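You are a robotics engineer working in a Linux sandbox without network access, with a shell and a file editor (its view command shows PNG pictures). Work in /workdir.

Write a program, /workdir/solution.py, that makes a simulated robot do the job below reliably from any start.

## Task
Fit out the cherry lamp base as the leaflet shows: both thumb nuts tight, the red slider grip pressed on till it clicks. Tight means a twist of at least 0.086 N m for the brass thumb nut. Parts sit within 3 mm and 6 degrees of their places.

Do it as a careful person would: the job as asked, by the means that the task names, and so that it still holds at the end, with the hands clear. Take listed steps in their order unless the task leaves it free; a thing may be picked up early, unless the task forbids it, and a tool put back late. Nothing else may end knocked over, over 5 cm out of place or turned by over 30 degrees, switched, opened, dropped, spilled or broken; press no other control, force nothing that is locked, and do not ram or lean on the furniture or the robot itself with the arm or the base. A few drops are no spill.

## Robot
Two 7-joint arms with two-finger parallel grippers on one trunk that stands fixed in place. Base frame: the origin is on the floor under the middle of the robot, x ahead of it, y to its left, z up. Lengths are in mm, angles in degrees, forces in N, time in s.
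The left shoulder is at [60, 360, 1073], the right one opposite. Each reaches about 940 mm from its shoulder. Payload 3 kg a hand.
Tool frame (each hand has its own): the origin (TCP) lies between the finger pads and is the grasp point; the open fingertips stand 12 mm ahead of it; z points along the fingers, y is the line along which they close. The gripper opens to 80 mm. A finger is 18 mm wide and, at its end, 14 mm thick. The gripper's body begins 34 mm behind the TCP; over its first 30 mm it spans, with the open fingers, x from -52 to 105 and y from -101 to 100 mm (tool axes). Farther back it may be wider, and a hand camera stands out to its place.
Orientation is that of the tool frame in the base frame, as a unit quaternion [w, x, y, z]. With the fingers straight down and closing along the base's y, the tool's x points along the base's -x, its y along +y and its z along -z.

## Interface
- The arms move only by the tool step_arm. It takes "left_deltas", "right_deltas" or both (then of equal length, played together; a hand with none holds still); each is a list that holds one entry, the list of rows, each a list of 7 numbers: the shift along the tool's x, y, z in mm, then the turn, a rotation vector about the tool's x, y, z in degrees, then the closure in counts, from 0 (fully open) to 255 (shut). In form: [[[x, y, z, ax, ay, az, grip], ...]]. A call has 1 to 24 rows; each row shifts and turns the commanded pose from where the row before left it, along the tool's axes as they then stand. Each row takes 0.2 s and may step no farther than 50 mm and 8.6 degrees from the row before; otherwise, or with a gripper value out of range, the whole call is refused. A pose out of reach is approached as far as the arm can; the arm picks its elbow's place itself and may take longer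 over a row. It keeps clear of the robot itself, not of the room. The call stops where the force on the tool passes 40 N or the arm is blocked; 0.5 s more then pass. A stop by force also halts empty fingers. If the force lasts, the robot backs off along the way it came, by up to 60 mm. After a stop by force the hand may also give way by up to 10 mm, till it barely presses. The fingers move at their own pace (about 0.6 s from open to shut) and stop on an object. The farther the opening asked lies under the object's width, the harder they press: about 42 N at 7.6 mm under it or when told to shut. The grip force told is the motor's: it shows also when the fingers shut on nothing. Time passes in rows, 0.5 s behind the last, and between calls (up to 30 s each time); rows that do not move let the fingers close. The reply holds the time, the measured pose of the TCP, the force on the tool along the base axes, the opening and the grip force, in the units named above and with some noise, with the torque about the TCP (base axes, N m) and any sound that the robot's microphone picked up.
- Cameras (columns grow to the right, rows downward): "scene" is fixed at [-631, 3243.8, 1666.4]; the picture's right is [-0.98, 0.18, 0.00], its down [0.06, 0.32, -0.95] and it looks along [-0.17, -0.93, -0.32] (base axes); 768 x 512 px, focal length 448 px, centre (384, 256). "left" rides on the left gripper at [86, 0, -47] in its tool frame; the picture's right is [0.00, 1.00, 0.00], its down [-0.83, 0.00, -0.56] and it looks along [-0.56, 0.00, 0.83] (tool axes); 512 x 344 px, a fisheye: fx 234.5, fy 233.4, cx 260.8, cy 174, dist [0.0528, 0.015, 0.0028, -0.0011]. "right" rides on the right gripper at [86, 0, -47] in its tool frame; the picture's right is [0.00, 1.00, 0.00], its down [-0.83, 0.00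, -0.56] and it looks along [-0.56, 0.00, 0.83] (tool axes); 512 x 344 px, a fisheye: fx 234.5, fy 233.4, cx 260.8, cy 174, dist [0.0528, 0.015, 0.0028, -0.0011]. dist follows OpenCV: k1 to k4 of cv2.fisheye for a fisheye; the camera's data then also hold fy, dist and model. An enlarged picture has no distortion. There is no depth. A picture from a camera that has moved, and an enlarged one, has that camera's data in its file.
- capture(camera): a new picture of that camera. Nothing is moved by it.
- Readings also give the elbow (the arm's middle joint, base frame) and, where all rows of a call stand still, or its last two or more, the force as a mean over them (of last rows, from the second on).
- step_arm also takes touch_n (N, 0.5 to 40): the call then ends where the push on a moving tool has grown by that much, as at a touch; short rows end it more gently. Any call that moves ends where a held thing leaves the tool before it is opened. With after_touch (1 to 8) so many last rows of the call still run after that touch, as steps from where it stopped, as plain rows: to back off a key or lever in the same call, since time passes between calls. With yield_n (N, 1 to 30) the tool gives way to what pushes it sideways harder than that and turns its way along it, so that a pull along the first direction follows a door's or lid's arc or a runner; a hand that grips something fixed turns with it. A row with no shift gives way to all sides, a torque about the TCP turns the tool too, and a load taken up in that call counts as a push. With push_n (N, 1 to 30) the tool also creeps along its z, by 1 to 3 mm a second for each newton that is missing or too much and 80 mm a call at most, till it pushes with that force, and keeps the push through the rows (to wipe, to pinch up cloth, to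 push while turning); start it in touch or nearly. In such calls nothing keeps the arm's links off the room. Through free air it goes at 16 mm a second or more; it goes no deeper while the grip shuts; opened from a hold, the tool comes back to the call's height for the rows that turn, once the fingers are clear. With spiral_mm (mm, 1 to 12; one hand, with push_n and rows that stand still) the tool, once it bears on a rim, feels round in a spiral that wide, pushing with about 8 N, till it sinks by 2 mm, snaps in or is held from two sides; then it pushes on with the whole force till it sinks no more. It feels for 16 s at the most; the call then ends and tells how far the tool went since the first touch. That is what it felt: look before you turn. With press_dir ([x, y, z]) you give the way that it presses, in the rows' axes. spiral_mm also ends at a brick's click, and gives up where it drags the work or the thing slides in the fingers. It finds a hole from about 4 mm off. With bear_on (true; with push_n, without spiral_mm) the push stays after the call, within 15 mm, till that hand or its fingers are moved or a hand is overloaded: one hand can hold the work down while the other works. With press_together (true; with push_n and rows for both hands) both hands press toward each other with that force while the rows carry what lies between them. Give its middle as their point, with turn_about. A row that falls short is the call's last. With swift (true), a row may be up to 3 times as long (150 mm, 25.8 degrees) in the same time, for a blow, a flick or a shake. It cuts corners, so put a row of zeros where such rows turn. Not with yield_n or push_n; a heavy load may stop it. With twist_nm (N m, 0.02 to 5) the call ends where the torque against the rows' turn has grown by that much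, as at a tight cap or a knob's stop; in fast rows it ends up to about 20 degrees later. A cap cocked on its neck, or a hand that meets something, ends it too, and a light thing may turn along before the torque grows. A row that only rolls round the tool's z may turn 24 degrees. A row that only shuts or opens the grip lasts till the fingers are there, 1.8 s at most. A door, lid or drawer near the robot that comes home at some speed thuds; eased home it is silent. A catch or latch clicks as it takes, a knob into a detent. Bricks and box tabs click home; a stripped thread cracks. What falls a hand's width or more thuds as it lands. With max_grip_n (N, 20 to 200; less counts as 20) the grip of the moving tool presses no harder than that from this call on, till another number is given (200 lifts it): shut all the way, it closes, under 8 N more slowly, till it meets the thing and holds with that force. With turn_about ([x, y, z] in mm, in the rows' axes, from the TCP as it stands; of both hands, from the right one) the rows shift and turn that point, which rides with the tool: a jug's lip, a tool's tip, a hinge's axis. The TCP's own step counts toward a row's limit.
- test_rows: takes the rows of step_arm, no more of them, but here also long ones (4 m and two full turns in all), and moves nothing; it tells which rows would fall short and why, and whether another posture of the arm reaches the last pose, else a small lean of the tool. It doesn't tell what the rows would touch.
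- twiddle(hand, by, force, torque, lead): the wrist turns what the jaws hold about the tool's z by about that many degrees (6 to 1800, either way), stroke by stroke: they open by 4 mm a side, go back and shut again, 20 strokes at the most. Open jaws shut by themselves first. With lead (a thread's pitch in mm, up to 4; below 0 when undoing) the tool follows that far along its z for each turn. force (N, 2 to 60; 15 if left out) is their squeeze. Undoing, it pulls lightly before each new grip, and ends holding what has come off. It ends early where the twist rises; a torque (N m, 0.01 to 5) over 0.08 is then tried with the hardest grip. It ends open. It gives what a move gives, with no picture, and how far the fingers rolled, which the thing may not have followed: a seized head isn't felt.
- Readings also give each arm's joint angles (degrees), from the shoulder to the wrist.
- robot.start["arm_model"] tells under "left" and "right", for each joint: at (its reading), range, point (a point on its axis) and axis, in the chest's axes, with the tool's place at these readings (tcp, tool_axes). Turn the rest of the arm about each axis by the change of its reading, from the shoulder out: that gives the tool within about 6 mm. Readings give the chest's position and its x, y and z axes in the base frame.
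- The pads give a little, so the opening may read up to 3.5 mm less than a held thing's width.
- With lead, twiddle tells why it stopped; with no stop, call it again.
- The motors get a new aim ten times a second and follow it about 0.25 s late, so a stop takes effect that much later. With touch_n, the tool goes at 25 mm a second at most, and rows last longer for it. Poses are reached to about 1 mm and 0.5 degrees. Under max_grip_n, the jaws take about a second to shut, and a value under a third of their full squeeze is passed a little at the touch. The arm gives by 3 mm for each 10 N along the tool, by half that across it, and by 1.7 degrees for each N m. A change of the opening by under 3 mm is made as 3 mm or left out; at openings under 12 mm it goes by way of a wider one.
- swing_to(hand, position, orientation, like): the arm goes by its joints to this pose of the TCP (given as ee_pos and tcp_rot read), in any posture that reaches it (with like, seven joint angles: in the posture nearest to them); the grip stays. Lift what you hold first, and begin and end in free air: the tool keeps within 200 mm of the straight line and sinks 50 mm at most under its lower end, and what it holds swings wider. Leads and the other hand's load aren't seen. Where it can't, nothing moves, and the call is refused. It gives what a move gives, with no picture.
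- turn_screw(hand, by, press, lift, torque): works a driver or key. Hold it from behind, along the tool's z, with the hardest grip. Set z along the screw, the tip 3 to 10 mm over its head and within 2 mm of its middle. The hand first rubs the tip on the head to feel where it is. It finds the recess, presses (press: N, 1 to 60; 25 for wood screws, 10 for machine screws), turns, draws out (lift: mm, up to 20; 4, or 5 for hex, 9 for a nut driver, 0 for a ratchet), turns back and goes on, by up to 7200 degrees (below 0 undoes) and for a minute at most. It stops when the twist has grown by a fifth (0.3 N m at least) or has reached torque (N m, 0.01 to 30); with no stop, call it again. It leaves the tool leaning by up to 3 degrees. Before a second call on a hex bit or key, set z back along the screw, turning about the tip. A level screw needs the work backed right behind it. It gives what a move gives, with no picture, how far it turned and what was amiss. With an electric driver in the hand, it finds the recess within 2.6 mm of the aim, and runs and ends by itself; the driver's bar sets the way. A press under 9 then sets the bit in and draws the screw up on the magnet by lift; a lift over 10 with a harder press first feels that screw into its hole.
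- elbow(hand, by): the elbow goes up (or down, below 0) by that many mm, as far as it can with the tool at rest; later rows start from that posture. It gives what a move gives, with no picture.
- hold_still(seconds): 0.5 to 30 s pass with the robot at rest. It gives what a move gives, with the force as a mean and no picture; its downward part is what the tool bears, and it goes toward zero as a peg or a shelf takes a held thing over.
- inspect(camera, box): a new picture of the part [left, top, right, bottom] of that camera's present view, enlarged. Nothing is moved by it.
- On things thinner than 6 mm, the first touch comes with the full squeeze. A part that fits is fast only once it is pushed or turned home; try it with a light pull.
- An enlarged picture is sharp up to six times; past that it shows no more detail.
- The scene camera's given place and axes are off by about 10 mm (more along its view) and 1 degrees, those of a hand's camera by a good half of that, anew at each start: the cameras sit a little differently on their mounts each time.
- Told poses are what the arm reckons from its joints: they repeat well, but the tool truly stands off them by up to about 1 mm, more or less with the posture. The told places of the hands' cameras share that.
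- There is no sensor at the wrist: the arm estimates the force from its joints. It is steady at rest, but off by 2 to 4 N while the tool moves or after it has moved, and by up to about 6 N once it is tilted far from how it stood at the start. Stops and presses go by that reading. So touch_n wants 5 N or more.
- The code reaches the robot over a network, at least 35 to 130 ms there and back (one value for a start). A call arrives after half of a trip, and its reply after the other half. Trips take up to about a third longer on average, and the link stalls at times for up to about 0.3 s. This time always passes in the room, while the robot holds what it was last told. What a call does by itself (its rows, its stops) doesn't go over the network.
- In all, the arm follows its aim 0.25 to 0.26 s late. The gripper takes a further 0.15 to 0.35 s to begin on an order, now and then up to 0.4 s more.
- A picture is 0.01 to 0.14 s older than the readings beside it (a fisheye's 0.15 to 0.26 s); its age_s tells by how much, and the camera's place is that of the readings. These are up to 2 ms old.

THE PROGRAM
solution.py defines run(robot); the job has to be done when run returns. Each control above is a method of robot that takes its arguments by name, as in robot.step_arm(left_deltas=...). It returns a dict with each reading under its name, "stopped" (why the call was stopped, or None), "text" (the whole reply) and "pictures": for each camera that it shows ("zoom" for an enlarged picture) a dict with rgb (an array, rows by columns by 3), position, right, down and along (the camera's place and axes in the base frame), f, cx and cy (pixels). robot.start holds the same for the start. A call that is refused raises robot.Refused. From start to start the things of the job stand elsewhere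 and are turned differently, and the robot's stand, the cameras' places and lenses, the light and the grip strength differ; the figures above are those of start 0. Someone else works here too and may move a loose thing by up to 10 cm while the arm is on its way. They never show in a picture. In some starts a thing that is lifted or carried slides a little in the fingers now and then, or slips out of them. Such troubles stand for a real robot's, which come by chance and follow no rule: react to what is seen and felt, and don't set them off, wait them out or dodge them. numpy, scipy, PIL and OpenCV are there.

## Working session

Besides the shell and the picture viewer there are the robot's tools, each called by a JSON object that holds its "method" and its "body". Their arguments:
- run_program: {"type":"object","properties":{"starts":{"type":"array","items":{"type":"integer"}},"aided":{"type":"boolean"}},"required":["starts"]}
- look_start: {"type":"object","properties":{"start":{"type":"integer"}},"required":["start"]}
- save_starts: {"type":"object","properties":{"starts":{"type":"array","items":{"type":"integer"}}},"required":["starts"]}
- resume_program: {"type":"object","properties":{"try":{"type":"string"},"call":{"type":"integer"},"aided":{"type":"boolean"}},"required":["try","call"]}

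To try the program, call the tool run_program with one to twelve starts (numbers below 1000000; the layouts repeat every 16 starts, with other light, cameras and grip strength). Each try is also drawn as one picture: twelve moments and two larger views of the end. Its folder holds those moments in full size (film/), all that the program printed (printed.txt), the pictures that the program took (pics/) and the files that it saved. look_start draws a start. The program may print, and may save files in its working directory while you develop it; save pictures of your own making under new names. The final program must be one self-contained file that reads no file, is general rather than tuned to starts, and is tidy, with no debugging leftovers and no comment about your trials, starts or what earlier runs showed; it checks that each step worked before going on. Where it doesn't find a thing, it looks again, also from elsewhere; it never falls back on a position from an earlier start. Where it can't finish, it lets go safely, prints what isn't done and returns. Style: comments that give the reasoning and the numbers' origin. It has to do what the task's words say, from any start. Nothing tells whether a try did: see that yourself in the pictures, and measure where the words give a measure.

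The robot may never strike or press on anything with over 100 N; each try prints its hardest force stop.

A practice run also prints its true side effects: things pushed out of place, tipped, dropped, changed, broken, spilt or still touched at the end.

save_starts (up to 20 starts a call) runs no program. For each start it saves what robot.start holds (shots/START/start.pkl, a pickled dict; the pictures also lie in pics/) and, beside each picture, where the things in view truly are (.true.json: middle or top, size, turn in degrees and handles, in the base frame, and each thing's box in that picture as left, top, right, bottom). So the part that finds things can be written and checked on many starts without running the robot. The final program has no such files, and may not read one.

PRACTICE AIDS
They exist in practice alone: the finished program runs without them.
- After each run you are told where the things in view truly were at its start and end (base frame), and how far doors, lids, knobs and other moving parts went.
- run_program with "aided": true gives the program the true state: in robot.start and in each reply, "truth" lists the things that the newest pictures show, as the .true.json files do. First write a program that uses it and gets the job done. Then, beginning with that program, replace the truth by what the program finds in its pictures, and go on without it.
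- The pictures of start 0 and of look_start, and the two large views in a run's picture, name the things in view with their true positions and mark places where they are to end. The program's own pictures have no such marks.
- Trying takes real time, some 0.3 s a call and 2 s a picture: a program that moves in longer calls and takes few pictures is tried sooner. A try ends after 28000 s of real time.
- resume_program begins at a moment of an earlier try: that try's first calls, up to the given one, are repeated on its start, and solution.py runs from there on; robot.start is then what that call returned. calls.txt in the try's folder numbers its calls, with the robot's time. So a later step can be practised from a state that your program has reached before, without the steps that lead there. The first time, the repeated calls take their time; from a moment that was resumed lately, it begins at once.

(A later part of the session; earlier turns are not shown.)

```bash
cd /workdir/dev; cat p3_arm.py p4_room.py
```

```text
# ------------------------------------------------------------------------------ arms

class Chain:
    """An arm's joints as robot.start tells them, worked for many postures at once."""

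    def __init__(self, model, chest):
        self.zero, self.range = np.array(model["at"]), np.array(model["range"], float)
        self.points = apply(chest, model["point"])
        self.axes = np.array(model["axis"]) @ chest[:3, :3].T
        self.axes /= norm(self.axes, axis=1, keepdims=True)
        self.tool = chest @ frame(model["tcp"], Rotation.from_matrix(np.transpose(model["tool_axes"])).as_matrix())
        self.shoulder = self.points[0]

    def forward(self, joints):
        """Tool poses, and a point on each joint's axis and that axis."""
        pose = np.tile(np.eye(4), (len(joints), 1, 1))
        points, axes = [], []
        for i, (point, axis) in enumerate(zip(self.points, self.axes)):
            points.append(pose[:, :3, :3] @ point + pose[:, :3, 3])
            axes.append(pose[:, :3, :3] @ axis)
            angle = np.radians(joints[:, i] - self.zero[i])[:, None, None]
            cross = np.cross(np.eye(3), axis)
            link = np.tile(np.eye(4), (len(joints), 1, 1))
            link[:, :3, :3] += np.sin(angle) * cross + (1 - np.cos(angle)) * cross @ cross
            link[:, :3, 3] = point - link[:, :3, :3] @ point
            pose = pose @ link
        return pose @ self.tool, np.stack(points, 1), np.stack(axes, 1)

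    def solve(self, goals, elbow):
        """Postures for the tool poses, the third joint swinging the elbow aside by `elbow`.

        Also tells which poses the arm is long enough for, and which postures keep the joints' limits.
        """
        goals = np.asarray(goals)
        out = goals[:, :3, 3] - self.shoulder
        joints = np.tile([0.0, 30, elbow, 95, 0, 55, 0], (len(goals), 1))
        joints[:, 0] = np.degrees(np.arctan2(out[:, 1], out[:, 0])) * np.sign(self.axes[0, 2])
        pose, _, axes = self.forward(joints)
        sine = (np.cross(pose[:, :3, 1], goals[:, :3, 1]) * axes[:, 6]).sum(1)
        joints[:, 6] = np.degrees(np.arctan2(sine, (pose[:, :3, 1] * goals[:, :3, 1]).sum(1)))
        for _ in range(25):
            pose, points, axes = self.forward(joints)
            spin = Rotation.from_matrix(goals[:, :3, :3] @ pose[:, :3, :3].transpose(0, 2, 1)).as_rotvec()
            error = np.c_[(goals - pose)[:, :3, 3] / 300, spin]
            rate = np.concatenate([np.cross(axes, pose[:, None, :3, 3] - points) / 300, axes], 2)
            rate[:, 2] = 0
            change = np.linalg.solve(rate @ rate.transpose(0, 2, 1) + 1e-4 * np.eye(7), rate @ error[..., None])
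            change = np.degrees(change[..., 0])
            joints += change / np.maximum(1, abs(change).max(1, keepdims=True) / 20)
            joints[:, 3] = joints[:, 3].clip(32, None)      # the arm is at full stretch at 27
        middle = self.range[6].mean()
        joints[:, 6] = wrap(joints[:, 6] - middle) + middle
        within = ((joints > self.range[:, 0] + 6) & (joints < self.range[:, 1] - 6)).all(1)
        return joints, norm(error, axis=1) < 0.002, within

    def balls(self, joints):
        """Centres and radii of balls that hold the elbow, the forearm and the wrist."""
        pose, points, axes = self.forward(joints)
        centres = [points[:, 3] - 72 * axes[:, 3], points[:, 3] + 72 * axes[:, 3],
                   (points[:, 3] + points[:, 5]) / 2, points[:, 5], points[:, 5] + 72 * axes[:, 5],
                   pose[:, :3, 3] - 230 * pose[:, :3, 2]]
        return np.stack(centres, 1), np.array([58, 58, 80, 66, 58, 60])


def box_points(low, high, step):
    """Points on the faces of a box."""
    axes = [np.linspace(a, b, int(abs(b - a) / step) + 2) for a, b in zip(low, high)]
    grid = np.stack(np.meshgrid(*axes, indexing="ij"), -1)
    inner = np.zeros(grid.shape[:3], bool)
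    inner[1:-1, 1:-1, 1:-1] = True
    return grid[~inner]


# The hand in its tool frame: the data sheet's outline, split up as the other hand's camera shows it.
HAND = np.concatenate([box_points(*box) for box in (
    ((-20, -101, -50), (20, 101, -34), 7),          # body, lower part
    ((-26, -101, -100), (26, 101, -50), 10),        # body, upper part
    ((-52, -17, -80), (-26, 17, -43), 7),           # box on its side
    ((26, -7, -100), (80, 7, -72), 10),             # camera's bracket
    ((-40, -92, -152), (40, 102, -100), 16),        # the wrist's button grip and cable
    ((-42, -42, -230), (42, 42, -152), 20))]
    + [apply(frame((90.5, 0, -67), turn((0, -34, 0))), box_points((-14, -16, -13), (14, 16, 13), 6))])     # camera


def finger_points(opening):
    half = opening / 2
    slant = box_points((-10, 0, -22), (10, 14.2, -7), 5)
    slant[:, 1] += half - 0.8 * (slant[:, 2] + 7)
    one = np.r_[box_points((-9, half, -7), (9, half + 14.2, 12), 4), slant,
                box_points((-11, half + 7, -34), (11, half + 27, -22), 6)]
    return np.r_[one, one * (1, -1, 1)]


class Arm:
    """One arm: its moves, its fingers and its camera."""

    def __init__(self, link, name):
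        self.link, self.name = link, name
        start = link.last
        chest = frame(start["chest position"], np.transpose(start["chest axes"]))
        self.chain = Chain(start["arm_model"][name], chest)
        self.aim = self.pose        # the commanded pose, from which rows count
        self.closure = 0
        self.gripped = 0.0          # the opening at which the fingers took hold
        self.part, self.held, self.load = None, None, np.zeros((0, 3))
        self.camera_error = np.eye(4)
        self.camera_mount, self.mount_count = np.eye(4), 0
        self.first_view = self.finger_view = self.view(start["pictures"][name])

    def reading(self, what):
        return self.link.last[f"{self.name}_{what}"]

    @property
    def pose(self):
        w, x, y, z = self.reading("tcp_rot")
        return frame(self.reading("ee_pos"), Rotation.from_quat([x, y, z, w]).as_matrix())

    @property
    def joints(self):
        return np.array(self.reading("joint angles"), float)

    @property
    def opening(self):
        return float(self.reading("grip_width"))

    @property
    def holding(self):
        return self.held is not None and self.opening > self.gripped - 3

    def hold(self, part, pose):
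        """Notes the pose and the points, in the tool frame, of what the hand holds, or that it has let go."""
        if self.part is not None:
            self.part.left_at = (self.pose @ self.held)[:3, 3]
        self.part, self.held = part, pose
        self.load = np.zeros((0, 3)) if part is None else Body(part.shape, pose).outline(0)[::4]

    def view(self, picture):
        """Wraps a picture. The told mount is averaged, as the told turn has only three digits."""
        view = View(picture, self, self.opening)
        off = inv(self.pose @ self.camera_mount) @ view.told
        self.mount_count += 1
        self.camera_mount = self.camera_mount @ nudge(np.r_[off[:3, 3], turn_vector(off[:3, :3])] / self.mount_count)
        return view

    def capture(self):
        self.link.settle()
        return self.view(self.link.call("capture", camera=self.name)["pictures"][self.name])

    def zoom(self, box, focal=np.inf):
        """An enlarged picture, shrunk again if its focal length is over `focal`."""
        self.link.settle()
        picture = dict(self.link.call("inspect", camera=self.name, box=[int(v) for v in box])["pictures"]["zoom"])
        share = min(1.0, focal / picture["f"])
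        picture["rgb"] = cv2.resize(picture["rgb"], None, fx=share, fy=share, interpolation=cv2.INTER_AREA)
        picture.update({key: picture[key] * share for key in ("f", "fy", "cx", "cy") if key in picture})
        return self.view(picture)

    def zoom_on(self, points, least=84, most=260):
        """An enlarged picture that holds the points; under 84 pixels there is no more detail.

        At more than 4.5 pixels a mm, the parts' rounded edges would no longer look sharp.
        """
        seen = apply(inv(self.pose @ self.camera_mount @ self.camera_error), points)
        pixels = self.first_view.pixels(seen)
        size = np.clip(np.ptp(pixels, axis=0).max() + 16, least, most)
        middle = np.clip((pixels.min(0) + pixels.max(0)) / 2, size / 2,
                         np.array(self.first_view.rgb.shape[1::-1]) - size / 2)
        return self.zoom([*(middle - size / 2), *(middle + size / 2)], 4.5 * norm(seen.mean(0)))

    def rows(self, rows, **options):
        """Plays rows of six numbers; returns why they were stopped, or None."""
        rows = [[*map(float, row), self.closure] for row in rows]
        reply = self.link.call("step_arm", **{f"{self.name}_deltas": [rows]}, **options)
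        for row in rows:
            self.aim = self.aim @ nudge(row[:6])
        if reply["stopped"]:
            self.aim = self.pose
        return reply["stopped"]

    def line(self, goal, stride=25.0, **options):
        """Moves straight to a pose in rows of `stride` mm; returns why it stopped short, or None."""
        way = inv(self.aim) @ goal
        spin = turn_vector(way[:3, :3])
        count = int(max(norm(way[:3, 3]) / stride, norm(spin) / 6)) + 1
        rows = [[*(turn(spin * i / count).T @ way[:3, 3] / count), *(spin / count)] for i in range(count)]
        for first in range(0, count, 24):
            stopped = self.rows(rows[first:first + 24], **options)
            if stopped:
                return stopped
        return None

    def open_to(self, width, **options):
        self.closure = int(np.clip(round(255 * (1 - width / 80)), 0, 255))
        self.rows([np.zeros(6)], **options)

    def swing(self, goal, joints, halvings=3):
        """Goes by the joints, in two halves where the way is long or refused as a whole."""
        if abs(joints - self.joints).max() < 120 or not halvings:
            x, y, z, w = Rotation.from_matrix(goal[:3, :3]).as_quat()
            try:
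                reply = self.link.call("swing_to", hand=self.name, position=goal[:3, 3].tolist(),
                                       orientation=[float(v) for v in (w, x, y, z)], like=joints.tolist())
                self.aim = self.pose if reply["stopped"] else goal
                return reply["stopped"]
            except Refusal:
                if not halvings:
                    raise
        middle = (self.joints + joints) / 2
        return (self.swing(self.chain.forward(middle[None])[0][0], middle, halvings - 1)
                or self.swing(goal, joints, halvings - 1))

    def twiddle(self, by, squeeze):
        """Screws on what is between the fingers; returns how far they rolled and why they stopped."""
        reply = self.link.call("twiddle", hand=self.name, by=float(by), force=squeeze, lead=PITCH, torque=TIGHTEN)
        self.aim, self.closure = self.pose, int(255 * (1 - self.opening / 80))
        return reply["fingers rolled"], reply["stopped"]


class Link:
    """The robot, with its newest readings at hand."""

    def __init__(self, robot):
        self.robot, self.last = robot, robot.start
        self.moved = self.clicked = False

    def call(self, tool, **arguments):
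        try:
            reply = getattr(self.robot, tool)(**arguments)
        except self.robot.Refused as refusal:
            raise Refusal(f"{tool} was refused: {refusal}") from refusal
        if "clock" in reply:
            self.last = reply
        self.clicked |= any(sound in str(reply.get("heard")) for sound in ("snap", "click"))
        self.moved = tool in ("step_arm", "swing_to", "twiddle")
        return reply

    def settle(self):
        """A move's last millimetres come late, and a picture is up to 0.26 s older than its pose."""
        if self.moved:
            self.call("hold_still", seconds=0.6)


# ------------------------------------------------------------------------------ the room

MARGINS = (0, 1, 2, 3, 5, 8, 12)        # the steps in which clearance is told
HIGH = BENCH_Z + 165                # a TCP this high carries any part clear over the post


def leaning_board(points):
    """The largest steep plane among the points, as a leaflet on its stand is.

    Returns its pose (x along its foot, y up its face) and the x at which it stands, or None.
    """
    points = points[points[:, 2] > BENCH_Z + 50]
    if len(points) < 3000:
        return None
    random = np.random.default_rng(0)
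    some = points[random.integers(len(points), size=3000)]
    a, b, c = some[:1500].reshape(3, -1, 3)
    normals = np.cross(b - a, c - a)
    normals /= norm(normals, axis=1, keepdims=True) + 1e-9
    near = abs(some @ normals.T - (a * normals).sum(1)) < 6
    counts = near.sum(0) * (abs(normals[:, 2]) > 0.2) * (abs(normals[:, 2]) < 0.75)
    on = some[near[:, counts.argmax()]]
    if counts.max() * len(points) / len(some) < 2500 or np.ptp(np.percentile(on[:, 2], (5, 95))) < 70:
        return None
    for _ in range(3):
        middle = on.mean(0)
        normal = np.linalg.svd(on - middle, full_matrices=False)[2][2]
        on = points[abs((points - middle) @ normal) < 8]
    normal *= np.sign(normal[2])
    along = np.cross((0, 0, 1), normal) / norm(normal[:2])
    up = np.cross(normal, along)
    pose = frame(middle - up * (middle[2] - BENCH_Z) / up[2], np.column_stack([along, up, normal]))
    counts, bounds = np.histogram(apply(inv(pose), on)[:, 0], np.arange(-1000, 1001))
    stands = ndimage.binary_closing(ndimage.uniform_filter1d(counts, 5) >= 3, np.ones(80))
    stands = ndimage.binary_opening(stands, np.ones(90))        # narrower stretches are chance
    return (pose, bounds[:-1][stands]) if stands.any() else None


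class Room:
    """Where the arms may go: the bench with its wall, what stands on it, and the other arm."""

    CELL, CORNER, SIZE = 2.0, (-400.0, -440.0), (460, 600)      # the height map, in the bench's frame

    def __init__(self, arms, bench):
        self.arms, self.bench = arms, bench
        self.clutter = np.zeros(self.SIZE, np.float32)      # heights of what is not part of the kit
        self.boards = np.zeros(self.SIZE, np.float32)       # heights of the leaflets
        self.heights, self.grown = self.clutter, []
        self.update([])

    def cells(self, points):
        """The map's cells under the points, and the points' heights over the bench."""
        local = apply(inv(self.bench.pose), points)
        cells = ((local[..., :2] - self.CORNER) / self.CELL).astype(int).clip(0, np.array(self.SIZE) - 1)
        return (cells[..., 0], cells[..., 1]), local[..., 2]

    def paint(self, heights, points):
        np.maximum.at(heights, *self.cells(points))
        return heights

    def spread(self, heights, by, operation=cv2.MORPH_DILATE):
        size = 2 * int(by / self.CELL + 0.5) + 1
        return cv2.morphologyEx(heights, operation, cv2.getStructuringElement(cv2.MORPH_ELLIPSE, (size, size)))

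    def learn(self, clouds):
        """Takes in the points of several stereo pairs."""
        clouds = [cloud[cloud[:, 2] > BENCH_Z + 18] for cloud in clouds]    # lower down, the noise rules
        self.boards = np.zeros(self.SIZE, np.float32)
        while True:
            board = leaning_board(np.concatenate(clouds))
            if board is None:
                break
            pose, stretches = board
            up = np.arange(0, 320, 1.2)
            for x in stretches:
                self.paint(self.boards, apply(pose, np.c_[x + 0 * up, up, 0 * up + 2]))
            clouds = [cloud[(abs(on[:, 2]) > 20) | (abs(on[:, :1] - stretches[::8]).min(1) > 15)]
                      for cloud in clouds for on in [apply(inv(pose), cloud)]]
        trees = [cKDTree(cloud) for cloud in clouds]
        self.clutter = np.zeros(self.SIZE, np.float32)
        for cloud in clouds:        # a point counts where another pair bears it out
            votes = sum(np.isfinite(tree.query(cloud, 4, distance_upper_bound=4)[0][:, -1]) for tree in trees)
            self.paint(self.clutter, cloud[votes >= 2] + (0, 0, 3))

    def footprint(self, body, margin):
        rows, columns = self.cells(body.tops(5))[0]
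        mask = cv2.fillConvexPoly(np.zeros(self.SIZE, np.uint8), cv2.convexHull(np.c_[columns, rows].astype(np.int32)), 1)
        return self.spread(mask, margin) > 0

    def forget(self, body):
        """Takes what stereo made of a known body, stray points included, out of the clutter."""
        self.clutter[self.footprint(body, 10)] = 0
        self.clutter[self.footprint(body, 24) & (self.clutter < min(body.tops()[:, 2].max() - BENCH_Z + 28, 52))] = 0

    def update(self, bodies):
        """Draws the map anew, with these bodies on it."""
        # Stereo sees edges only: the plain faces between them are filled in.
        self.heights = np.maximum(self.spread(self.clutter, 16, cv2.MORPH_CLOSE), self.boards)
        for body in bodies:
            self.paint(self.heights, body.tops())
        self.heights[:, :int((BENCH_END - self.CORNER[1]) / self.CELL)] = 2000
        self.grown = [self.spread(self.heights, margin) for margin in MARGINS]

    def ground(self, bodies):
        """A function that tells how high these bodies, or the bench, stand under points."""
        heights = np.zeros(self.SIZE, np.float32)
        for body in bodies:
            self.paint(heights, body.tops())
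        return lambda points: BENCH_Z + heights[self.cells(points)[0]]

    def clearance(self, poses, opening, load=()):
        """For each pose of a hand, the largest of the margins that it keeps; -1 if none."""
        fingers = finger_points(opening)
        points = np.r_[fingers, np.reshape(load, (-1, 3)), HAND]
        # The fingertips are meant to come down close over what the part rests on.
        share = np.r_[np.zeros(len(fingers)), np.ones(len(points) - len(fingers))]
        kept = np.full(len(poses), -1.0)
        for i, pose in enumerate(poses):
            cells, z = self.cells(apply(pose, points))
            for margin, grown in zip(MARGINS, self.grown):
                if (z < grown[cells] + share * margin).any():
                    break
                kept[i] = margin
        return kept

    def other(self, arm):
        return self.arms[self.arms[0] is arm]

    def wall_gap(self, arm, joints):
        centres, radii = arm.chain.balls(joints)
        return (apply(inv(self.bench.pose), centres)[..., 1] - BENCH_END - radii).min(1)

    def arm_gap(self, arm, joints):
        """For each posture, the least room between this arm and the other, hands included."""
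        def balls(arm, joints):
            centres, radii = arm.chain.balls(joints)
            hand = arm.chain.forward(joints)[0] @ (0, 0, -70, 1)
            return np.concatenate([centres, hand[:, None, :3]], 1), np.r_[radii, 125]
        other = self.other(arm)
        (mine, radii), (others, _) = balls(arm, joints), balls(other, other.joints[None])
        return (norm(mine[:, :, None] - others[0], axis=-1) - radii[:, None] - radii).min((1, 2))

    def postures(self, arm, *stages):
        """Joints for each pose of the first stage, from which the arm can go on to those of the others.

        The elbow stays straight up unless a joint's limit or the wall is in the way. NaN where none serves.
        """
        result = np.full((len(stages[0]), 7), np.nan)
        left = np.ones(len(result), bool)
        for elbow in (0, 25, -25, 50, -50):
            some = np.flatnonzero(left)
            for poses in stages[::-1]:
                if len(some):
                    joints, reached, within = arm.chain.solve(np.asarray(poses)[some], elbow)
                    left[some[~reached]] &= elbow != 0
                    sound = reached & within & (self.wall_gap(arm, joints) > 6)
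                    some, joints = some[sound], joints[sound]
            if len(some):
                result[some], left[some] = joints, False
        return result

    def reaches(self, arm, poses):
        return np.isfinite(self.postures(arm, poses)[:, 0])

    def travel(self, arm, target, over=0.0):
        """Swings to a pose, or `over` it: straight, else over the top, else by way of the bench's front."""
        def high(pose):
            return raised(pose, max(HIGH - pose[2, 3], 0))

        def front(pose):
            place = apply(self.bench.pose, (-130, 0, 240))
            place[:2] += 0.15 * (arm.chain.shoulder - place)[:2]
            return frame(place, pose[:3, :3])
        start, goal, best = arm.pose, backed(target, over), None
        last = self.postures(arm, [goal], [target])[0]
        for route in ([goal], [high(start), goal], [high(goal), goal], [high(start), high(goal), goal],
                      [high(start), front(start), front(goal), high(goal), goal]):
            route = [b for a, b in zip([start] + route, route) if abs(a - b).max() > 1e-6] or [goal]
            stops = np.r_[self.postures(arm, route[:-1]), [last]]
            if np.isnan(stops).any():
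                continue
            path = np.concatenate([np.linspace(a, b, int(abs(b - a).max() / 1.5) + 2)
                                   for a, b in zip([arm.joints, *stops], stops)])
            room = np.min([self.clearance(arm.chain.forward(path)[0], arm.opening, arm.load),
                           self.wall_gap(arm, path), self.arm_gap(arm, path) - 10], axis=0)
            if best is None or room.min() > best[0]:
                best = room.min(), route, stops
            if room.min() >= min(MARGINS[-1], room[0], room[-1]) > 0:
                break
        else:
            if best is None or best[0] < min(2, room[0]):
                raise Trouble(f"the {arm.name} arm has no clear way to {goal[:3, 3].round()}")
        for pose, joints in zip(*best[1:]):
            stopped = arm.swing(pose, joints)
            if stopped:
                raise Trouble(f"the {arm.name} arm was stopped on its way: {stopped}")

    def park(self, arm):
        """Draws an arm back before its own shoulder, as far outward as the wall allows."""
        side = np.sign(arm.chain.shoulder[1])
        goals = [hand_down(arm.chain.shoulder * (1, 1, 0) + (330, side * out, 1080)) for out in (150, 75, 0, -75, -150)]
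        hand_gap = apply(inv(self.bench.pose), np.array(goals)[:, :3, 3])[:, 1] - BENCH_END - 110
        gap = np.nan_to_num(np.minimum(self.wall_gap(arm, self.postures(arm, goals)), hand_gap), nan=-1e3)
        goal = goals[np.minimum(gap, 40).argmax()]
        if norm(goal[:3, 3] - arm.pose[:3, 3]) > 80:
            self.travel(arm, goal)
```

```bash
cd /workdir/dev; cat p5_survey.py p6_plan.py
```

```text
# ------------------------------------------------------------------------------ the kit

HOVER = 65.0        # this far over a grasp, the part lies in the middle of the camera's picture
LEVEL = (3, 3, 0.3, 0.05, 0.05, 3)      # spread of a pose that is known to stand level


def plain(red, blue):
    return abs(red) < 0.2 and abs(blue) < 0.25


LEANS = np.unique(np.outer((-1, 1), (0, 5, 8, 10, 12, 14, 17, 20, 24, 28, 33, 40, 47, 55, 62, 70, 90, 110, 130, 140, 148)))
# The tool's pose in the part's frame, the part's width there, and whether it will do for fitting the part.
Grasp = namedtuple("Grasp", "tool width cost fits")


def pinch(yaw, width, length, bounds, tip, aside=0.0, spare=False):
    """The grasps on two opposite faces, `width` apart, `length` long and between the heights `bounds`.

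    The camera looks toward `yaw`. The fingertips come down to `tip` over the part's underside at
    every lean. Grasps higher up or off the middle hold less well. On a narrow part the hand may be
    rolled a little, which lifts one end of its wide body. Such grasps, and a `spare` pinch, only
    serve to bring the part to where it can be taken better.
    """
    options = [(0, 0, 0), (2.5, 0, 0.8), (-2.5, 0, 0.8)]
    options += [(side * 0.3 * length, 0, 2) for side in (-1, 1) if length > 40]
    options += [(0, side * 5, 2.5) for side in (-1, 1) if width < 20]
    grasps = []
    for slide, roll, cost in options:
        xs = np.unique((slide + np.arange(-12, 13)).clip(-length / 2, length / 2))
        face = np.stack(np.meshgrid(xs, aside, np.arange(*bounds, 0.5)), -1)[0]
        for lean, lift in product(LEANS, (0, 2.5, 5, 8)):
            height = tip + lift + 4 * np.cos(np.radians(lean)) + 8 * abs(np.sin(np.radians(lean)))
            tool = nudge((slide, aside, height, roll, 0, 0)) @ hand_down((0, 0, 0), 0, lean) @ frame((0, 0, -8))
            x, _, z = np.moveaxis(apply(inv(tool), face), -1, 0)
            if ((abs(x) <= 7) & (z > -6) & (z < 11)).sum(1).max() >= 6:     # 3 mm of the face bear on the pads
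                grasps.append(Grasp(flat(0, 0, 0, yaw) @ tool, width, cost + 0.8 * lift + 3 * spare,
                                    not (spare or cost or lift > 2.5 or abs(lean) > 20)))
    return grasps


class Part(Body):
    """A part of the kit.

    `seat` is its place in the lamp base's frame. From `mouth` over that on it can catch on something,
    and the hand brings it to `drop` over it. Turns by `step` about its upright axis leave it as it was.
    `colour` judges log(red / green) and log(blue / green), the mat being grey.
    """

    def __init__(self, name, shape, grasps, seat, mouth, drop=0.0, step=180, colour=plain, rest=0.0, squeeze=30):
        super().__init__(shape)
        self.name, self.grasps, self.seat, self.mouth, self.drop = name, grasps, frame(seat), mouth, drop
        self.colour, self.rest, self.squeeze = colour, rest, squeeze
        self.round = step < 180
        self.turns = np.array([flat(0, 0, 0, yaw) for yaw in range(0, 360, step)])
        self.height = shape.tops()[:, 2].max()
        self.done = False
        self.left_at = None     # where a hand last had it or touched it
        self.misses = []        # places where a closer look did not find it

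    def spread(self, spread):
        return np.array(spread, float) * (1, 1, 1, 1, 1, 1e-3 if self.round else 1)


def kit():
    """The parts in the leaflet's order. The thin-walled ones are held more gently."""
    def block(length, width, bounds, tip, **options):
        return pinch(0, width, length, bounds, tip, **options) + pinch(90, length, width, bounds, tip, **options)

    def nut(side):
        """A nut is screwed on about the tool's axis, so the hand must stand upright on it."""
        grasps = [grasp._replace(fits=grasp.fits and tilt_of(grasp.tool) > 179)
                  for grasp in pinch(0, 15.8, 0, (0, 10.7), 1.2)]
        return Part("thumb nut", nut_shape(), grasps, (side * STUD_X, 0, 7.8), 4.2, drop=4.2, step=15, squeeze=44,
                    colour=lambda red, blue: blue < -0.08 and red - blue > 0.12 and red < 0.45)
    return [
        # The liner sinks deeper than the fingers may go: it is let go with the tips 1.7 mm over the base.
        Part("pocket liner", liner_shape(), block(67.0, 42.6, (0, 26.5), 18.0), (0, 0, -30), 30, drop=13.7,
             colour=lambda red, blue: blue - red > 0.22),
        Part("dimmer module", module_shape(),
             block(56.0, 24.1, (21.8, 30.8), 23.5) + pinch(0, 32.2, 56.2, (0, 19.5), 10, spare=True),
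             (0, 0, -21.8), 20),
        Part("dimmer insert", insert_shape(), block(66.8, 34.4, (0, 9.9), 2.0), (0, 0, 0.5), 10),
        # The plate is taken by its top step, as its full width leaves the open jaws no play,
        # or at the end of the arm's reach by the bar beside its window.
        Part("switch plate", plate_shape(),
             pinch(0, 61.5, 120, (2, 7.5), 2.7)
             + [grasp for side in (-1, 1) for grasp in pinch(90, 20.5, 18, (2, 7.5), 2.7, side * 44.5, spare=True)],
             (0, 0, 0), 13, rest=PLATE_REST),
        nut(-1), nut(1),
        Part("slider grip", grip_shape(), block(11.9, 26.7, (0, 12.7), 2.5), (0, 0, 11), 6, squeeze=44,
             colour=lambda red, blue: red > 0.2 and blue > -0.2),
        Part("pierced dome", dome_shape(), pinch(0, 47.2, 0, (0, 22.5), 8.0), (0, POST_Y, 0), 10, step=15)]


def jaws_for(width):
    """The opening with which the fingers come down round a part."""
    return width + 8


# ------------------------------------------------------------------------------ finding things

class Survey:
    """Finds the bench, the lamp base and the parts, and keeps the room's map up to date."""

    def __init__(self, arms, parts):
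        self.arms, self.parts = arms, parts
        self.base = Body(base_shape())
        self.fixtures = []
        self.white = {}
        self.stale = True       # whether the bench has to be looked over anew
        for arm in arms:
            Fit([], [], camera=(4, 4, 4, 0.6, 0.6, 0.6), finger_views=[arm.first_view]).search()
            arm.finger_view = arm.zoom((100, 124, 420, 344))
        self.room = Room(arms, self.find_bench())

    def find_bench(self):
        views = [arm.first_view for arm in self.arms]
        for roll in (30, -60, 0):
            plan = Plan(flat(0, 0, BENCH_Z), (250, 1250), (-850, 850), 4.0)
            score, pose = plan.matches(views, bench_shape(), 0, np.arange(-70, 71), 1)[0]
            if score > 0.38:
                bench = Body(bench_shape(), pose)
                Fit(views, [(bench, (6, 6, 0.1, 0.01, 0.01, 1))]).refine()
                return bench
            for arm in self.arms:       # turning on the spot is all that is safe while the wall is unknown
                arm.line(arm.aim @ flat(0, 0, 0, roll))
                views.append(arm.capture())
        raise Trouble("the bench with the grey mat is not to be seen")

    def bodies(self, but=None):
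        return [body for body in [self.base, *self.fixtures, *self.parts] if body.pose is not None and body is not but]

    def scan(self, from_behind):
        """Pictures all along the bench, 80 mm apart: a wide and an enlarged one from each place."""
        bench = self.room.bench.pose
        heading, lean, xs = (180, -15, range(110, -61, -20)) if from_behind else (0, 0, range(-65, -166, -20))
        stations = {arm: [] for arm in self.arms}
        for y in range(-170, 471, 80):
            poses = [bench @ hand_down((x, y, 285), heading, lean) for x in xs]
            arm = min(self.arms, key=lambda arm: norm(arm.chain.shoulder - poses[0][:3, 3]))
            stations[arm] += [pose for pose, ok in zip(poses, self.room.reaches(arm, poses)) if ok][:1]
        wide, close = [], []
        for arm in self.arms[::-1]:
            if stations[arm]:
                self.room.park(self.room.other(arm))
                arm.open_to(80)
            for pose in stations[arm]:
                self.room.travel(arm, pose)
                wide.append(arm.capture())
                close.append(arm.zoom((131, 0, 381, 250)))      # all that the fingers leave free
        return wide, close

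    def sweep(self):
        """Looks the bench over from the front, and from behind if something is still missing."""
        loose = [part for part in self.parts if not part.done]
        for part in loose:
            part.pose = None
        for from_behind in (False, True):
            wide, close = self.scan(from_behind)
            if not self.find_base(close):
                continue
            first = not self.white
            if first:
                self.calibrate(close)
            if first or not from_behind:
                self.room.learn([stereo(a, b) for a, b in zip(wide, wide[1:]) if a.arm is b.arm])
            if first:
                self.room.forget(self.base)
                self.room.update([self.base])
                self.calibrate(close + self.circle_base())
            self.find_parts(close, [part for part in loose if part.pose is None])
            for body in self.bodies():
                self.room.forget(body)
            self.room.update(self.bodies())
            if all(part.pose is not None for part in loose):
                break
        if self.base.pose is None:
            raise Trouble("the lamp base is not to be seen")
        self.stale = False

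    def base_middle(self):
        """Points around the pocket and the post."""
        return apply(self.base.pose, [(x, y, 0) for x in (-70, 70) for y in (-55, 85)])

    def circle_base(self):
        """Close pictures of the base from opposite sides, in which a camera's errors show reversed."""
        arm = min(self.arms, key=lambda arm: norm(arm.chain.shoulder - self.base.pose[:3, 3]))
        self.room.park(self.room.other(arm))
        views = []
        for heading in yaw_of(self.room.bench.pose) + np.array([0, -45, 45, -90, 90]):
            poses = [hand_down(self.base.pose[:3, 3] + (0, 0, height), heading + yaw)
                     for height, yaw in ((140, 0), (80, -90), (80, 90))]
            if self.room.reaches(arm, poses).all():
                for pose in poses:
                    self.room.travel(arm, pose)
                    views.append(arm.zoom_on(self.base_middle(), most=300))
                break
        return views

    def move_base(self, pose):
        """What is fitted already goes with the base."""
        for part in self.parts:
            if part.done:
                part.pose = pose @ inv(self.base.pose) @ part.pose
        self.base.pose = pose

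    def find_base(self, views):
        shape = base_shape()
        for part in self.parts:
            if part.done:
                shape.add(part.shape, part.seat[:3, 3])
        # Front and back differ only by the post, so a base that is known is not taken to have turned round.
        yaws = np.arange(-180, 180, 2) if self.base.pose is None else (
            yaw_of(inv(self.room.bench.pose) @ self.base.pose) + np.arange(-60, 61, 2))
        plan = Plan(self.room.bench.pose, (-230, 260), (-340, 340), 2.0)
        score, pose = plan.matches(views, shape, BASE_HEIGHT, yaws, 1)[0]
        if score > 0.27:
            base = Body(shape, pose)
            Fit(views, [(base, LEVEL)]).refine()
            if self.base.pose is None or norm(apply(inv(self.base.pose) @ base.pose, (60, 0, 0)) - (60, 0, 0)) > 4:
                self.move_base(base.pose)
        return self.base.pose is not None

    def calibrate(self, views):
        """The cameras sit a little differently each time: the base and the fingers tell how."""
        spread = np.array([3, 3, 0.6, 0.05, 0.05, 1])
        mat = apply(self.room.bench.pose, [(x, y, 0) for x in range(-150, 150, 15) for y in range(-280, 281, 15)])
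        for arm in sorted(self.arms, key=lambda arm: norm(arm.chain.shoulder - self.base.pose[:3, 3])):
            mine = [view for view in views if view.arm is arm] or [arm.first_view]
            Fit(mine, [(self.base, spread)], camera=(2, 2, 2, 0.6, 0.6, 0.6), finger_views=[arm.finger_view]).refine(20)
            spread = spread / 10        # the nearer arm has settled where the base is
            grey = np.concatenate([view.colours(mat, [self.base]) for view in mine + [arm.first_view]])
            self.white[arm] = np.median(grey[grey.mean(1) >= np.median(grey.mean(1))], axis=0)
        Fit(views, [(self.room.bench, (6, 6, 0.1, 0.01, 0.01, 1))]).refine(12)

    def coloured_like(self, part, body, views):
        """Whether the body has the part's colour in the picture that shows it best lit."""
        points = body.tops(3)
        seen = [np.median(colours, axis=0) - self.white[view.arm] for view in views
                for colours in [view.colours(points, [self.base])] if len(colours) > len(points) / 3]
        if not seen:
            return False
        red, green, blue = max(seen, key=np.mean)
        return part.colour(red - green, blue - green)

    def find_parts(self, views, parts):
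        """Larger parts first, since the small ones' outlines also fit details of the large."""
        plan = Plan(self.room.bench.pose, (-230, 260), (-340, 480), 1.5)
        for part in sorted(parts, key=lambda part: -np.ptp(part.shape.tops(), axis=0).max()):
            taken = np.any([self.room.footprint(body, 2) for body in self.bodies() if body not in self.fixtures], axis=0)
            yaws = [0] if part.round else np.arange(0, 180, 110 / np.ptp(part.shape.tops()[:, 0]) + 1)
            found = []
            for rest in {0.0, part.rest}:
                for score, pose in plan.matches(views, part.shape, rest, yaws, 10, [self.base]):
                    body = Body(part.shape, pose)
                    under = self.room.footprint(body, 0)
                    if score < 0.2 or taken[under].mean() > 0.2 or np.percentile(self.room.clutter[under], 80) > part.height + rest + 22:
                        continue
                    score += Fit(views, [(body, part.spread(LEVEL))], self.bodies()).refine(4)
                    score -= 0.15 * sum(norm(place - body.pose[:3, 3]) < 10 for place in part.misses)
                    if score > 0.62 and self.coloured_like(part, body, views):
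                        found.append((score, body.pose))
            log('found', part.name, *[f'{s:.2f}@{p[:3, 3].round(1)}' for s, p in sorted(found, key=lambda f: -f[0])[:2]])
            if found:
                part.pose = max(found, key=lambda find: find[0])[1]
                if part.pose[2, 3] > BENCH_Z + 6 and not self.fixtures:
                    block = Shape()
                    block.solid((-55, -32, -PLATE_REST), (55, 32, 0))
                    self.fixtures.append(Body(block, part.pose))

    def look_round(self, place):
        """Pictures of a place from up to four sides, from a height at which the hand clears the post."""
        arm = min(self.arms, key=lambda arm: norm(arm.chain.shoulder - place))
        out = place - arm.chain.shoulder
        stations = {}
        for heading in (0, -80, 80, 180, -40, 40):
            over = flat(*place[:2], HIGH, np.degrees(np.arctan2(out[1], out[0])) + heading)
            poses = [over @ hand_down((-back, 0, 0), 0, lean) for back, lean in ((15, 0), (-15, -12), (50, 0), (100, 18))]
            good = self.room.reaches(arm, poses) & (self.room.clearance(poses, 80) >= MARGINS[-1])
            if good.any() and len(stations) < 4:
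                stations[heading] = poses[good.argmax()]
        views = []
        for heading in sorted(stations):
            self.room.park(self.room.other(arm))
            self.room.travel(arm, stations[heading])
            if arm.closure:
                arm.open_to(80)
            views.append(arm.zoom((121, 0, 391, 270)))
        return views

    def hunt(self, part, place):
        """Looks for a part that may have fallen over, within 100 mm of a place."""
        known = self.bodies(part)
        self.room.update(known)
        views = self.look_round(place)
        if len(views) < 2:
            return
        steps = np.arange(-100, 101, 4.0)
        places = np.array([(x, y, 0) for x in steps for y in steps if np.hypot(x, y) < 115]) + place * (1, 1, 0)
        ground = self.room.ground(known)
        found = []
        for pose in Hunt(views, part.shape, known).search(places, ground):
            body = Body(part.shape, pose)
            support = Fit(views, [(body, (3, 3, 3, 6, 6, 6))], known).refine(8)
            log('hunt', part.name, round(support, 2), six(body.pose), round(tilt_of(body.pose)), self.coloured_like(part, body, views))
            if support > 0.3 and self.coloured_like(part, body, views):
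                found.append((support, body.pose))
        if found:
            part.pose = max(found, key=lambda find: find[0])[1]
            self.room.forget(part)
        for view in views: log('hunted', part.name, view=view, bodies=[part] if found else [], screens=self.bodies())

    def locate(self, part):
        """Looks where the part was left, then over the whole bench, and then closely, piece by piece."""
        if part.pose is None and part.left_at is not None and not self.stale:
            self.hunt(part, part.left_at)
        if part.pose is None or self.stale:
            self.sweep()
        places = list(apply(self.room.bench.pose, list(product((-105, 85), (-210, -30, 150, 330), (0,)))))
        if part.left_at is not None:
            places = sorted(places + [part.left_at], key=lambda place: norm(place - part.left_at))
        while part.pose is None and places:
            self.hunt(part, places.pop(0))
        if part.pose is None:
            raise Trouble(f"the {part.name} is not to be seen")

# ------------------------------------------------------------------------------ planning

# Near the bench, the camera touches at a lean of 38 to its side, the gripper's body at 52 to the other.
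LEAN_LIMITS = (-48, 35)
# The part is taken at `pose` and brought to `goal`, which is its seat if the way is `final`.
Way = namedtuple("Way", "merit arm grasp pose goal final")


def joined(first, second):
    """The merit of a way whose ends have these merits: the worse one counts most."""
    return np.minimum(first, second) + 0.2 * (first + second)


def release(part, tool):
    """The pose in which to let a part go, held at `tool`, so that it settles on its underside.

    Failing that, on its side, from where a second grasp can turn it on. None if neither can be had.
    """
    across = tool[:3, 1]
    lean = np.degrees(np.arctan2(tool[:3, 2] @ np.cross(across, (0, 0, 1)), -tool[2, 2]))
    # No part tips over at under 43 degrees from upright, nor at under 16 from its side.
    for rest, limit in ((0, 26), (90 * np.sign(lean), 10)):
        roll = lean - np.clip(lean - rest, *LEAN_LIMITS)
        if abs(roll - rest) <= limit:
            pose = frame(axes=turn(roll * across))
            fingers = apply(pose @ tool, finger_points(40)) - (0, 0, 1)
            return raised(pose, -np.r_[Body(part.shape, pose).outline(0), fingers][:, 2].min())
    return None


class Planner:
    """Chooses arm and grasp such that the hand has room both where a part is and where it goes."""

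    def __init__(self, survey):
        self.survey, self.room = survey, survey.room
        self.shunned = []       # poses of a hand at which something went wrong

    def grazes(self, part, grasp, hand):
        """Whether the open hand, on its way down, would meet the part itself."""
        points = apply(grasp.tool, np.r_[finger_points(jaws_for(grasp.width)), HAND])
        points = points[norm(points, axis=1) < 90]
        up = (grasp.tool @ inv(hand) @ upright(hand))[:3, 2]
        return part.shape.hides(points, points + HOVER * up, -1.8).any()

    def rate(self, arm, part, poses, grasps, enough=np.inf):
        """The merit of each grasp on the part at each pose: 10 at best, -inf where it can't be had.

        Clearance counts most, then an upright hand; from the robot's side the camera has the best
        light. The costly tests stop once `enough` grasps have passed them.
        """
        tools, widths, costs, _ = (np.array(column * len(poses)) for column in zip(*grasps))
        hands = np.repeat(poses, len(grasps), 0) @ tools
        lean = 180 - tilt_of(hands)
        merit = -0.1 * lean - 1.2 * (lean > 4.5) - 0.4 * hands[:, :2, 0] @ self.room.bench.pose[:2, 0] - costs
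        for hand in self.shunned:
            merit -= 1.5 * (norm((hands - hand)[:, :3] * (45, 45, 45, 1), axis=(1, 2)) < 30)
        merit[(lean > 52) | (abs(hands[:, 2, 1]) > 0.65)] = -np.inf
        for width in set(widths):
            some = np.isfinite(merit) & (widths == width)
            kept = self.room.clearance(hands[some], jaws_for(width))
            merit[some] += np.where(kept >= 0, 11 - 11 / kept.clip(0.75), -np.inf)
        order = np.argsort(-merit)[:np.isfinite(merit).sum()]
        passed = []
        while len(order) and len(passed) < enough:
            some, order = order[:150], order[150:]
            reached = np.isfinite(self.room.postures(arm, backed(hands[some], HOVER), hands[some])[:, 0])
            passed += [i for i in some[reached] if not self.grazes(part, grasps[i % len(grasps)], hands[i])]
        return np.where(np.isin(np.arange(len(merit)), passed), merit, -np.inf).reshape(len(poses), -1)

    def spots(self, part):
        """Roomy places on the mat; at each, poses 15 degrees apart."""
        room = self.room
        free = ndimage.distance_transform_edt(room.heights < 1) * room.CELL
        places = apply(room.bench.pose, list(product(range(-150, 131, 10), range(-220, 271, 10), (0,))))
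        gaps = free[room.cells(places)[0]] - norm(np.ptp(part.shape.tops(), axis=0)) / 2
        chosen = []
        for place, gap in sorted(zip(places, gaps), key=lambda pair: -pair[1]):
            if (gap > 6 or not chosen) and len(chosen) < 14 and all(norm(place - other) > 50 for other in chosen):
                chosen.append(place)
        return np.array([flat(*place, yaw) for place in chosen for yaw in range(0, 360, 15)])

    def at_seat(self, arm, part, seat):
        """The grasps with which the arm can fit the part, the best first, each as a way without a start."""
        grasps = [grasp for grasp in part.grasps if grasp.fits]
        goals = seat @ part.turns
        merits = self.rate(arm, part, goals, grasps)
        if part.name == "thumb nut":        # it is turned by 60 degrees to either side
            merits = np.min([np.roll(merits, steps, 0) for steps in (-4, 0, 4)], axis=0)
        return [Way(column.max(), arm, grasp, None, goals[column.argmax()], True)
                for grasp, column in zip(grasps, merits.T) if column.max() > -np.inf]

    def change_overs(self, part, endings):
        """Ways to set the part down where, or how, it can be taken better."""
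        spots = self.spots(part)
        onward = np.full(len(spots), -np.inf)
        for arm in self.survey.arms:
            for ending in [ending for ending in endings if ending.arm is arm][:3]:
                merits = self.rate(arm, part, spots, [ending.grasp]).reshape(-1, len(part.turns), 24 // len(part.turns))
                merits = np.broadcast_to(merits.max(1, keepdims=True), merits.shape).ravel()
                onward = np.maximum(onward, joined(merits, ending.merit))
        # A part on its side must come upright in one go; only one that is upside down may take two.
        releases = [(grasp, pose) for grasp in part.grasps for pose in [release(part, grasp.tool)]
                    if pose is not None and (tilt_of(pose) < 45 or tilt_of(part.pose) > 120)]
        poses = part.pose @ part.turns
        for arm in self.survey.arms:
            here = self.rate(arm, part, poses, [grasp for grasp, _ in releases], enough=100)
            for i in np.argsort(-here.max(0))[:min(10, np.isfinite(here.max(0)).sum())]:
                grasp, pose = releases[i]
                there = self.rate(arm, part, spots @ pose, [grasp])[:, 0]
                merits = np.minimum(joined(here[:, i].max(), there), onward) + 0.1 * onward
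                merits -= 3 + 0.003 * norm((spots - part.pose)[:, :2, 3], axis=1) + 0.1 * abs(wrap(tilt_of(pose), 90))
                yield Way(merits.max(), arm, grasp, poses[here[:, i].argmax()], spots[merits.argmax()] @ pose, False)

    def endings(self, part):
        self.room.update(self.survey.bodies(part))
        seat = raised(self.survey.base.pose @ part.seat, part.drop)
        endings = sorted((way for arm in self.survey.arms for way in self.at_seat(arm, part, seat)),
                         key=lambda way: -way.merit)
        if not endings:
            raise Trouble(f"no hand has the room and the reach to fit the {part.name}")
        return endings

    def plan(self, part):
        """The way to the part's seat or, where no grasp serves at both ends, to a place to change over."""
        endings, poses, ways = self.endings(part), part.pose @ part.turns, []
        for arm in self.survey.arms:
            mine = [ending for ending in endings if ending.arm is arm]
            if mine and tilt_of(part.pose) < 4:
                here = self.rate(arm, part, poses, [ending.grasp for ending in mine])
                ways += [ending._replace(merit=joined(column.max(), ending.merit), pose=poses[column.argmax()])
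                         for ending, column in zip(mine, here.T)]
        if not any(way.merit > 1.1 * joined(10, endings[0].merit) - 4.5 for way in ways):
            ways += self.change_overs(part, endings)
        way = max(ways, key=lambda way: way.merit, default=None)
        if way is None or way.merit == -np.inf:
            raise Trouble(f"no hand has the room and the reach to take the {part.name}")
        log('plan', part.name, way.arm.name, 'merit', round(way.merit, 1), 'w', way.grasp.width, 'cost', way.grasp.cost, 'at', way.grasp.tool[:3, 3].round(), 'leans', *[round(180 - tilt_of(p @ way.grasp.tool)) for p in (way.pose, way.goal)], 'yaws', *[round(yaw_of(p @ way.grasp.tool @ np.diag([-1., 1, -1, 1]))) for p in (way.pose, way.goal)], 'clear', self.room.clearance([way.pose @ way.grasp.tool, way.goal @ way.grasp.tool], jaws_for(way.grasp.width)), 'elbow', self.room.postures(way.arm, [way.pose @ way.grasp.tool, way.goal @ way.grasp.tool])[:, 2], 'to', 'seat' if way.final else (way.goal[:2, 3].round(), round(tilt_of(way.goal))))
        return way

    def resting_place(self, arm, part):
        """A pose on a free place in which the arm can let go of the part as it holds it now."""
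        self.room.update(self.survey.bodies(part))
        grasp = Grasp(inv(arm.held), arm.opening, 0, False)
        pose = release(part, grasp.tool)
        if pose is not None:
            goals = self.spots(part) @ pose
            merits = self.rate(arm, part, goals, [grasp])[:, 0] - 0.003 * norm((goals - arm.pose)[:, :2, 3], axis=1)
            if merits.max() > -np.inf:
                return goals[merits.argmax()]
        raise Trouble(f"there is no free place for the {part.name}")
```

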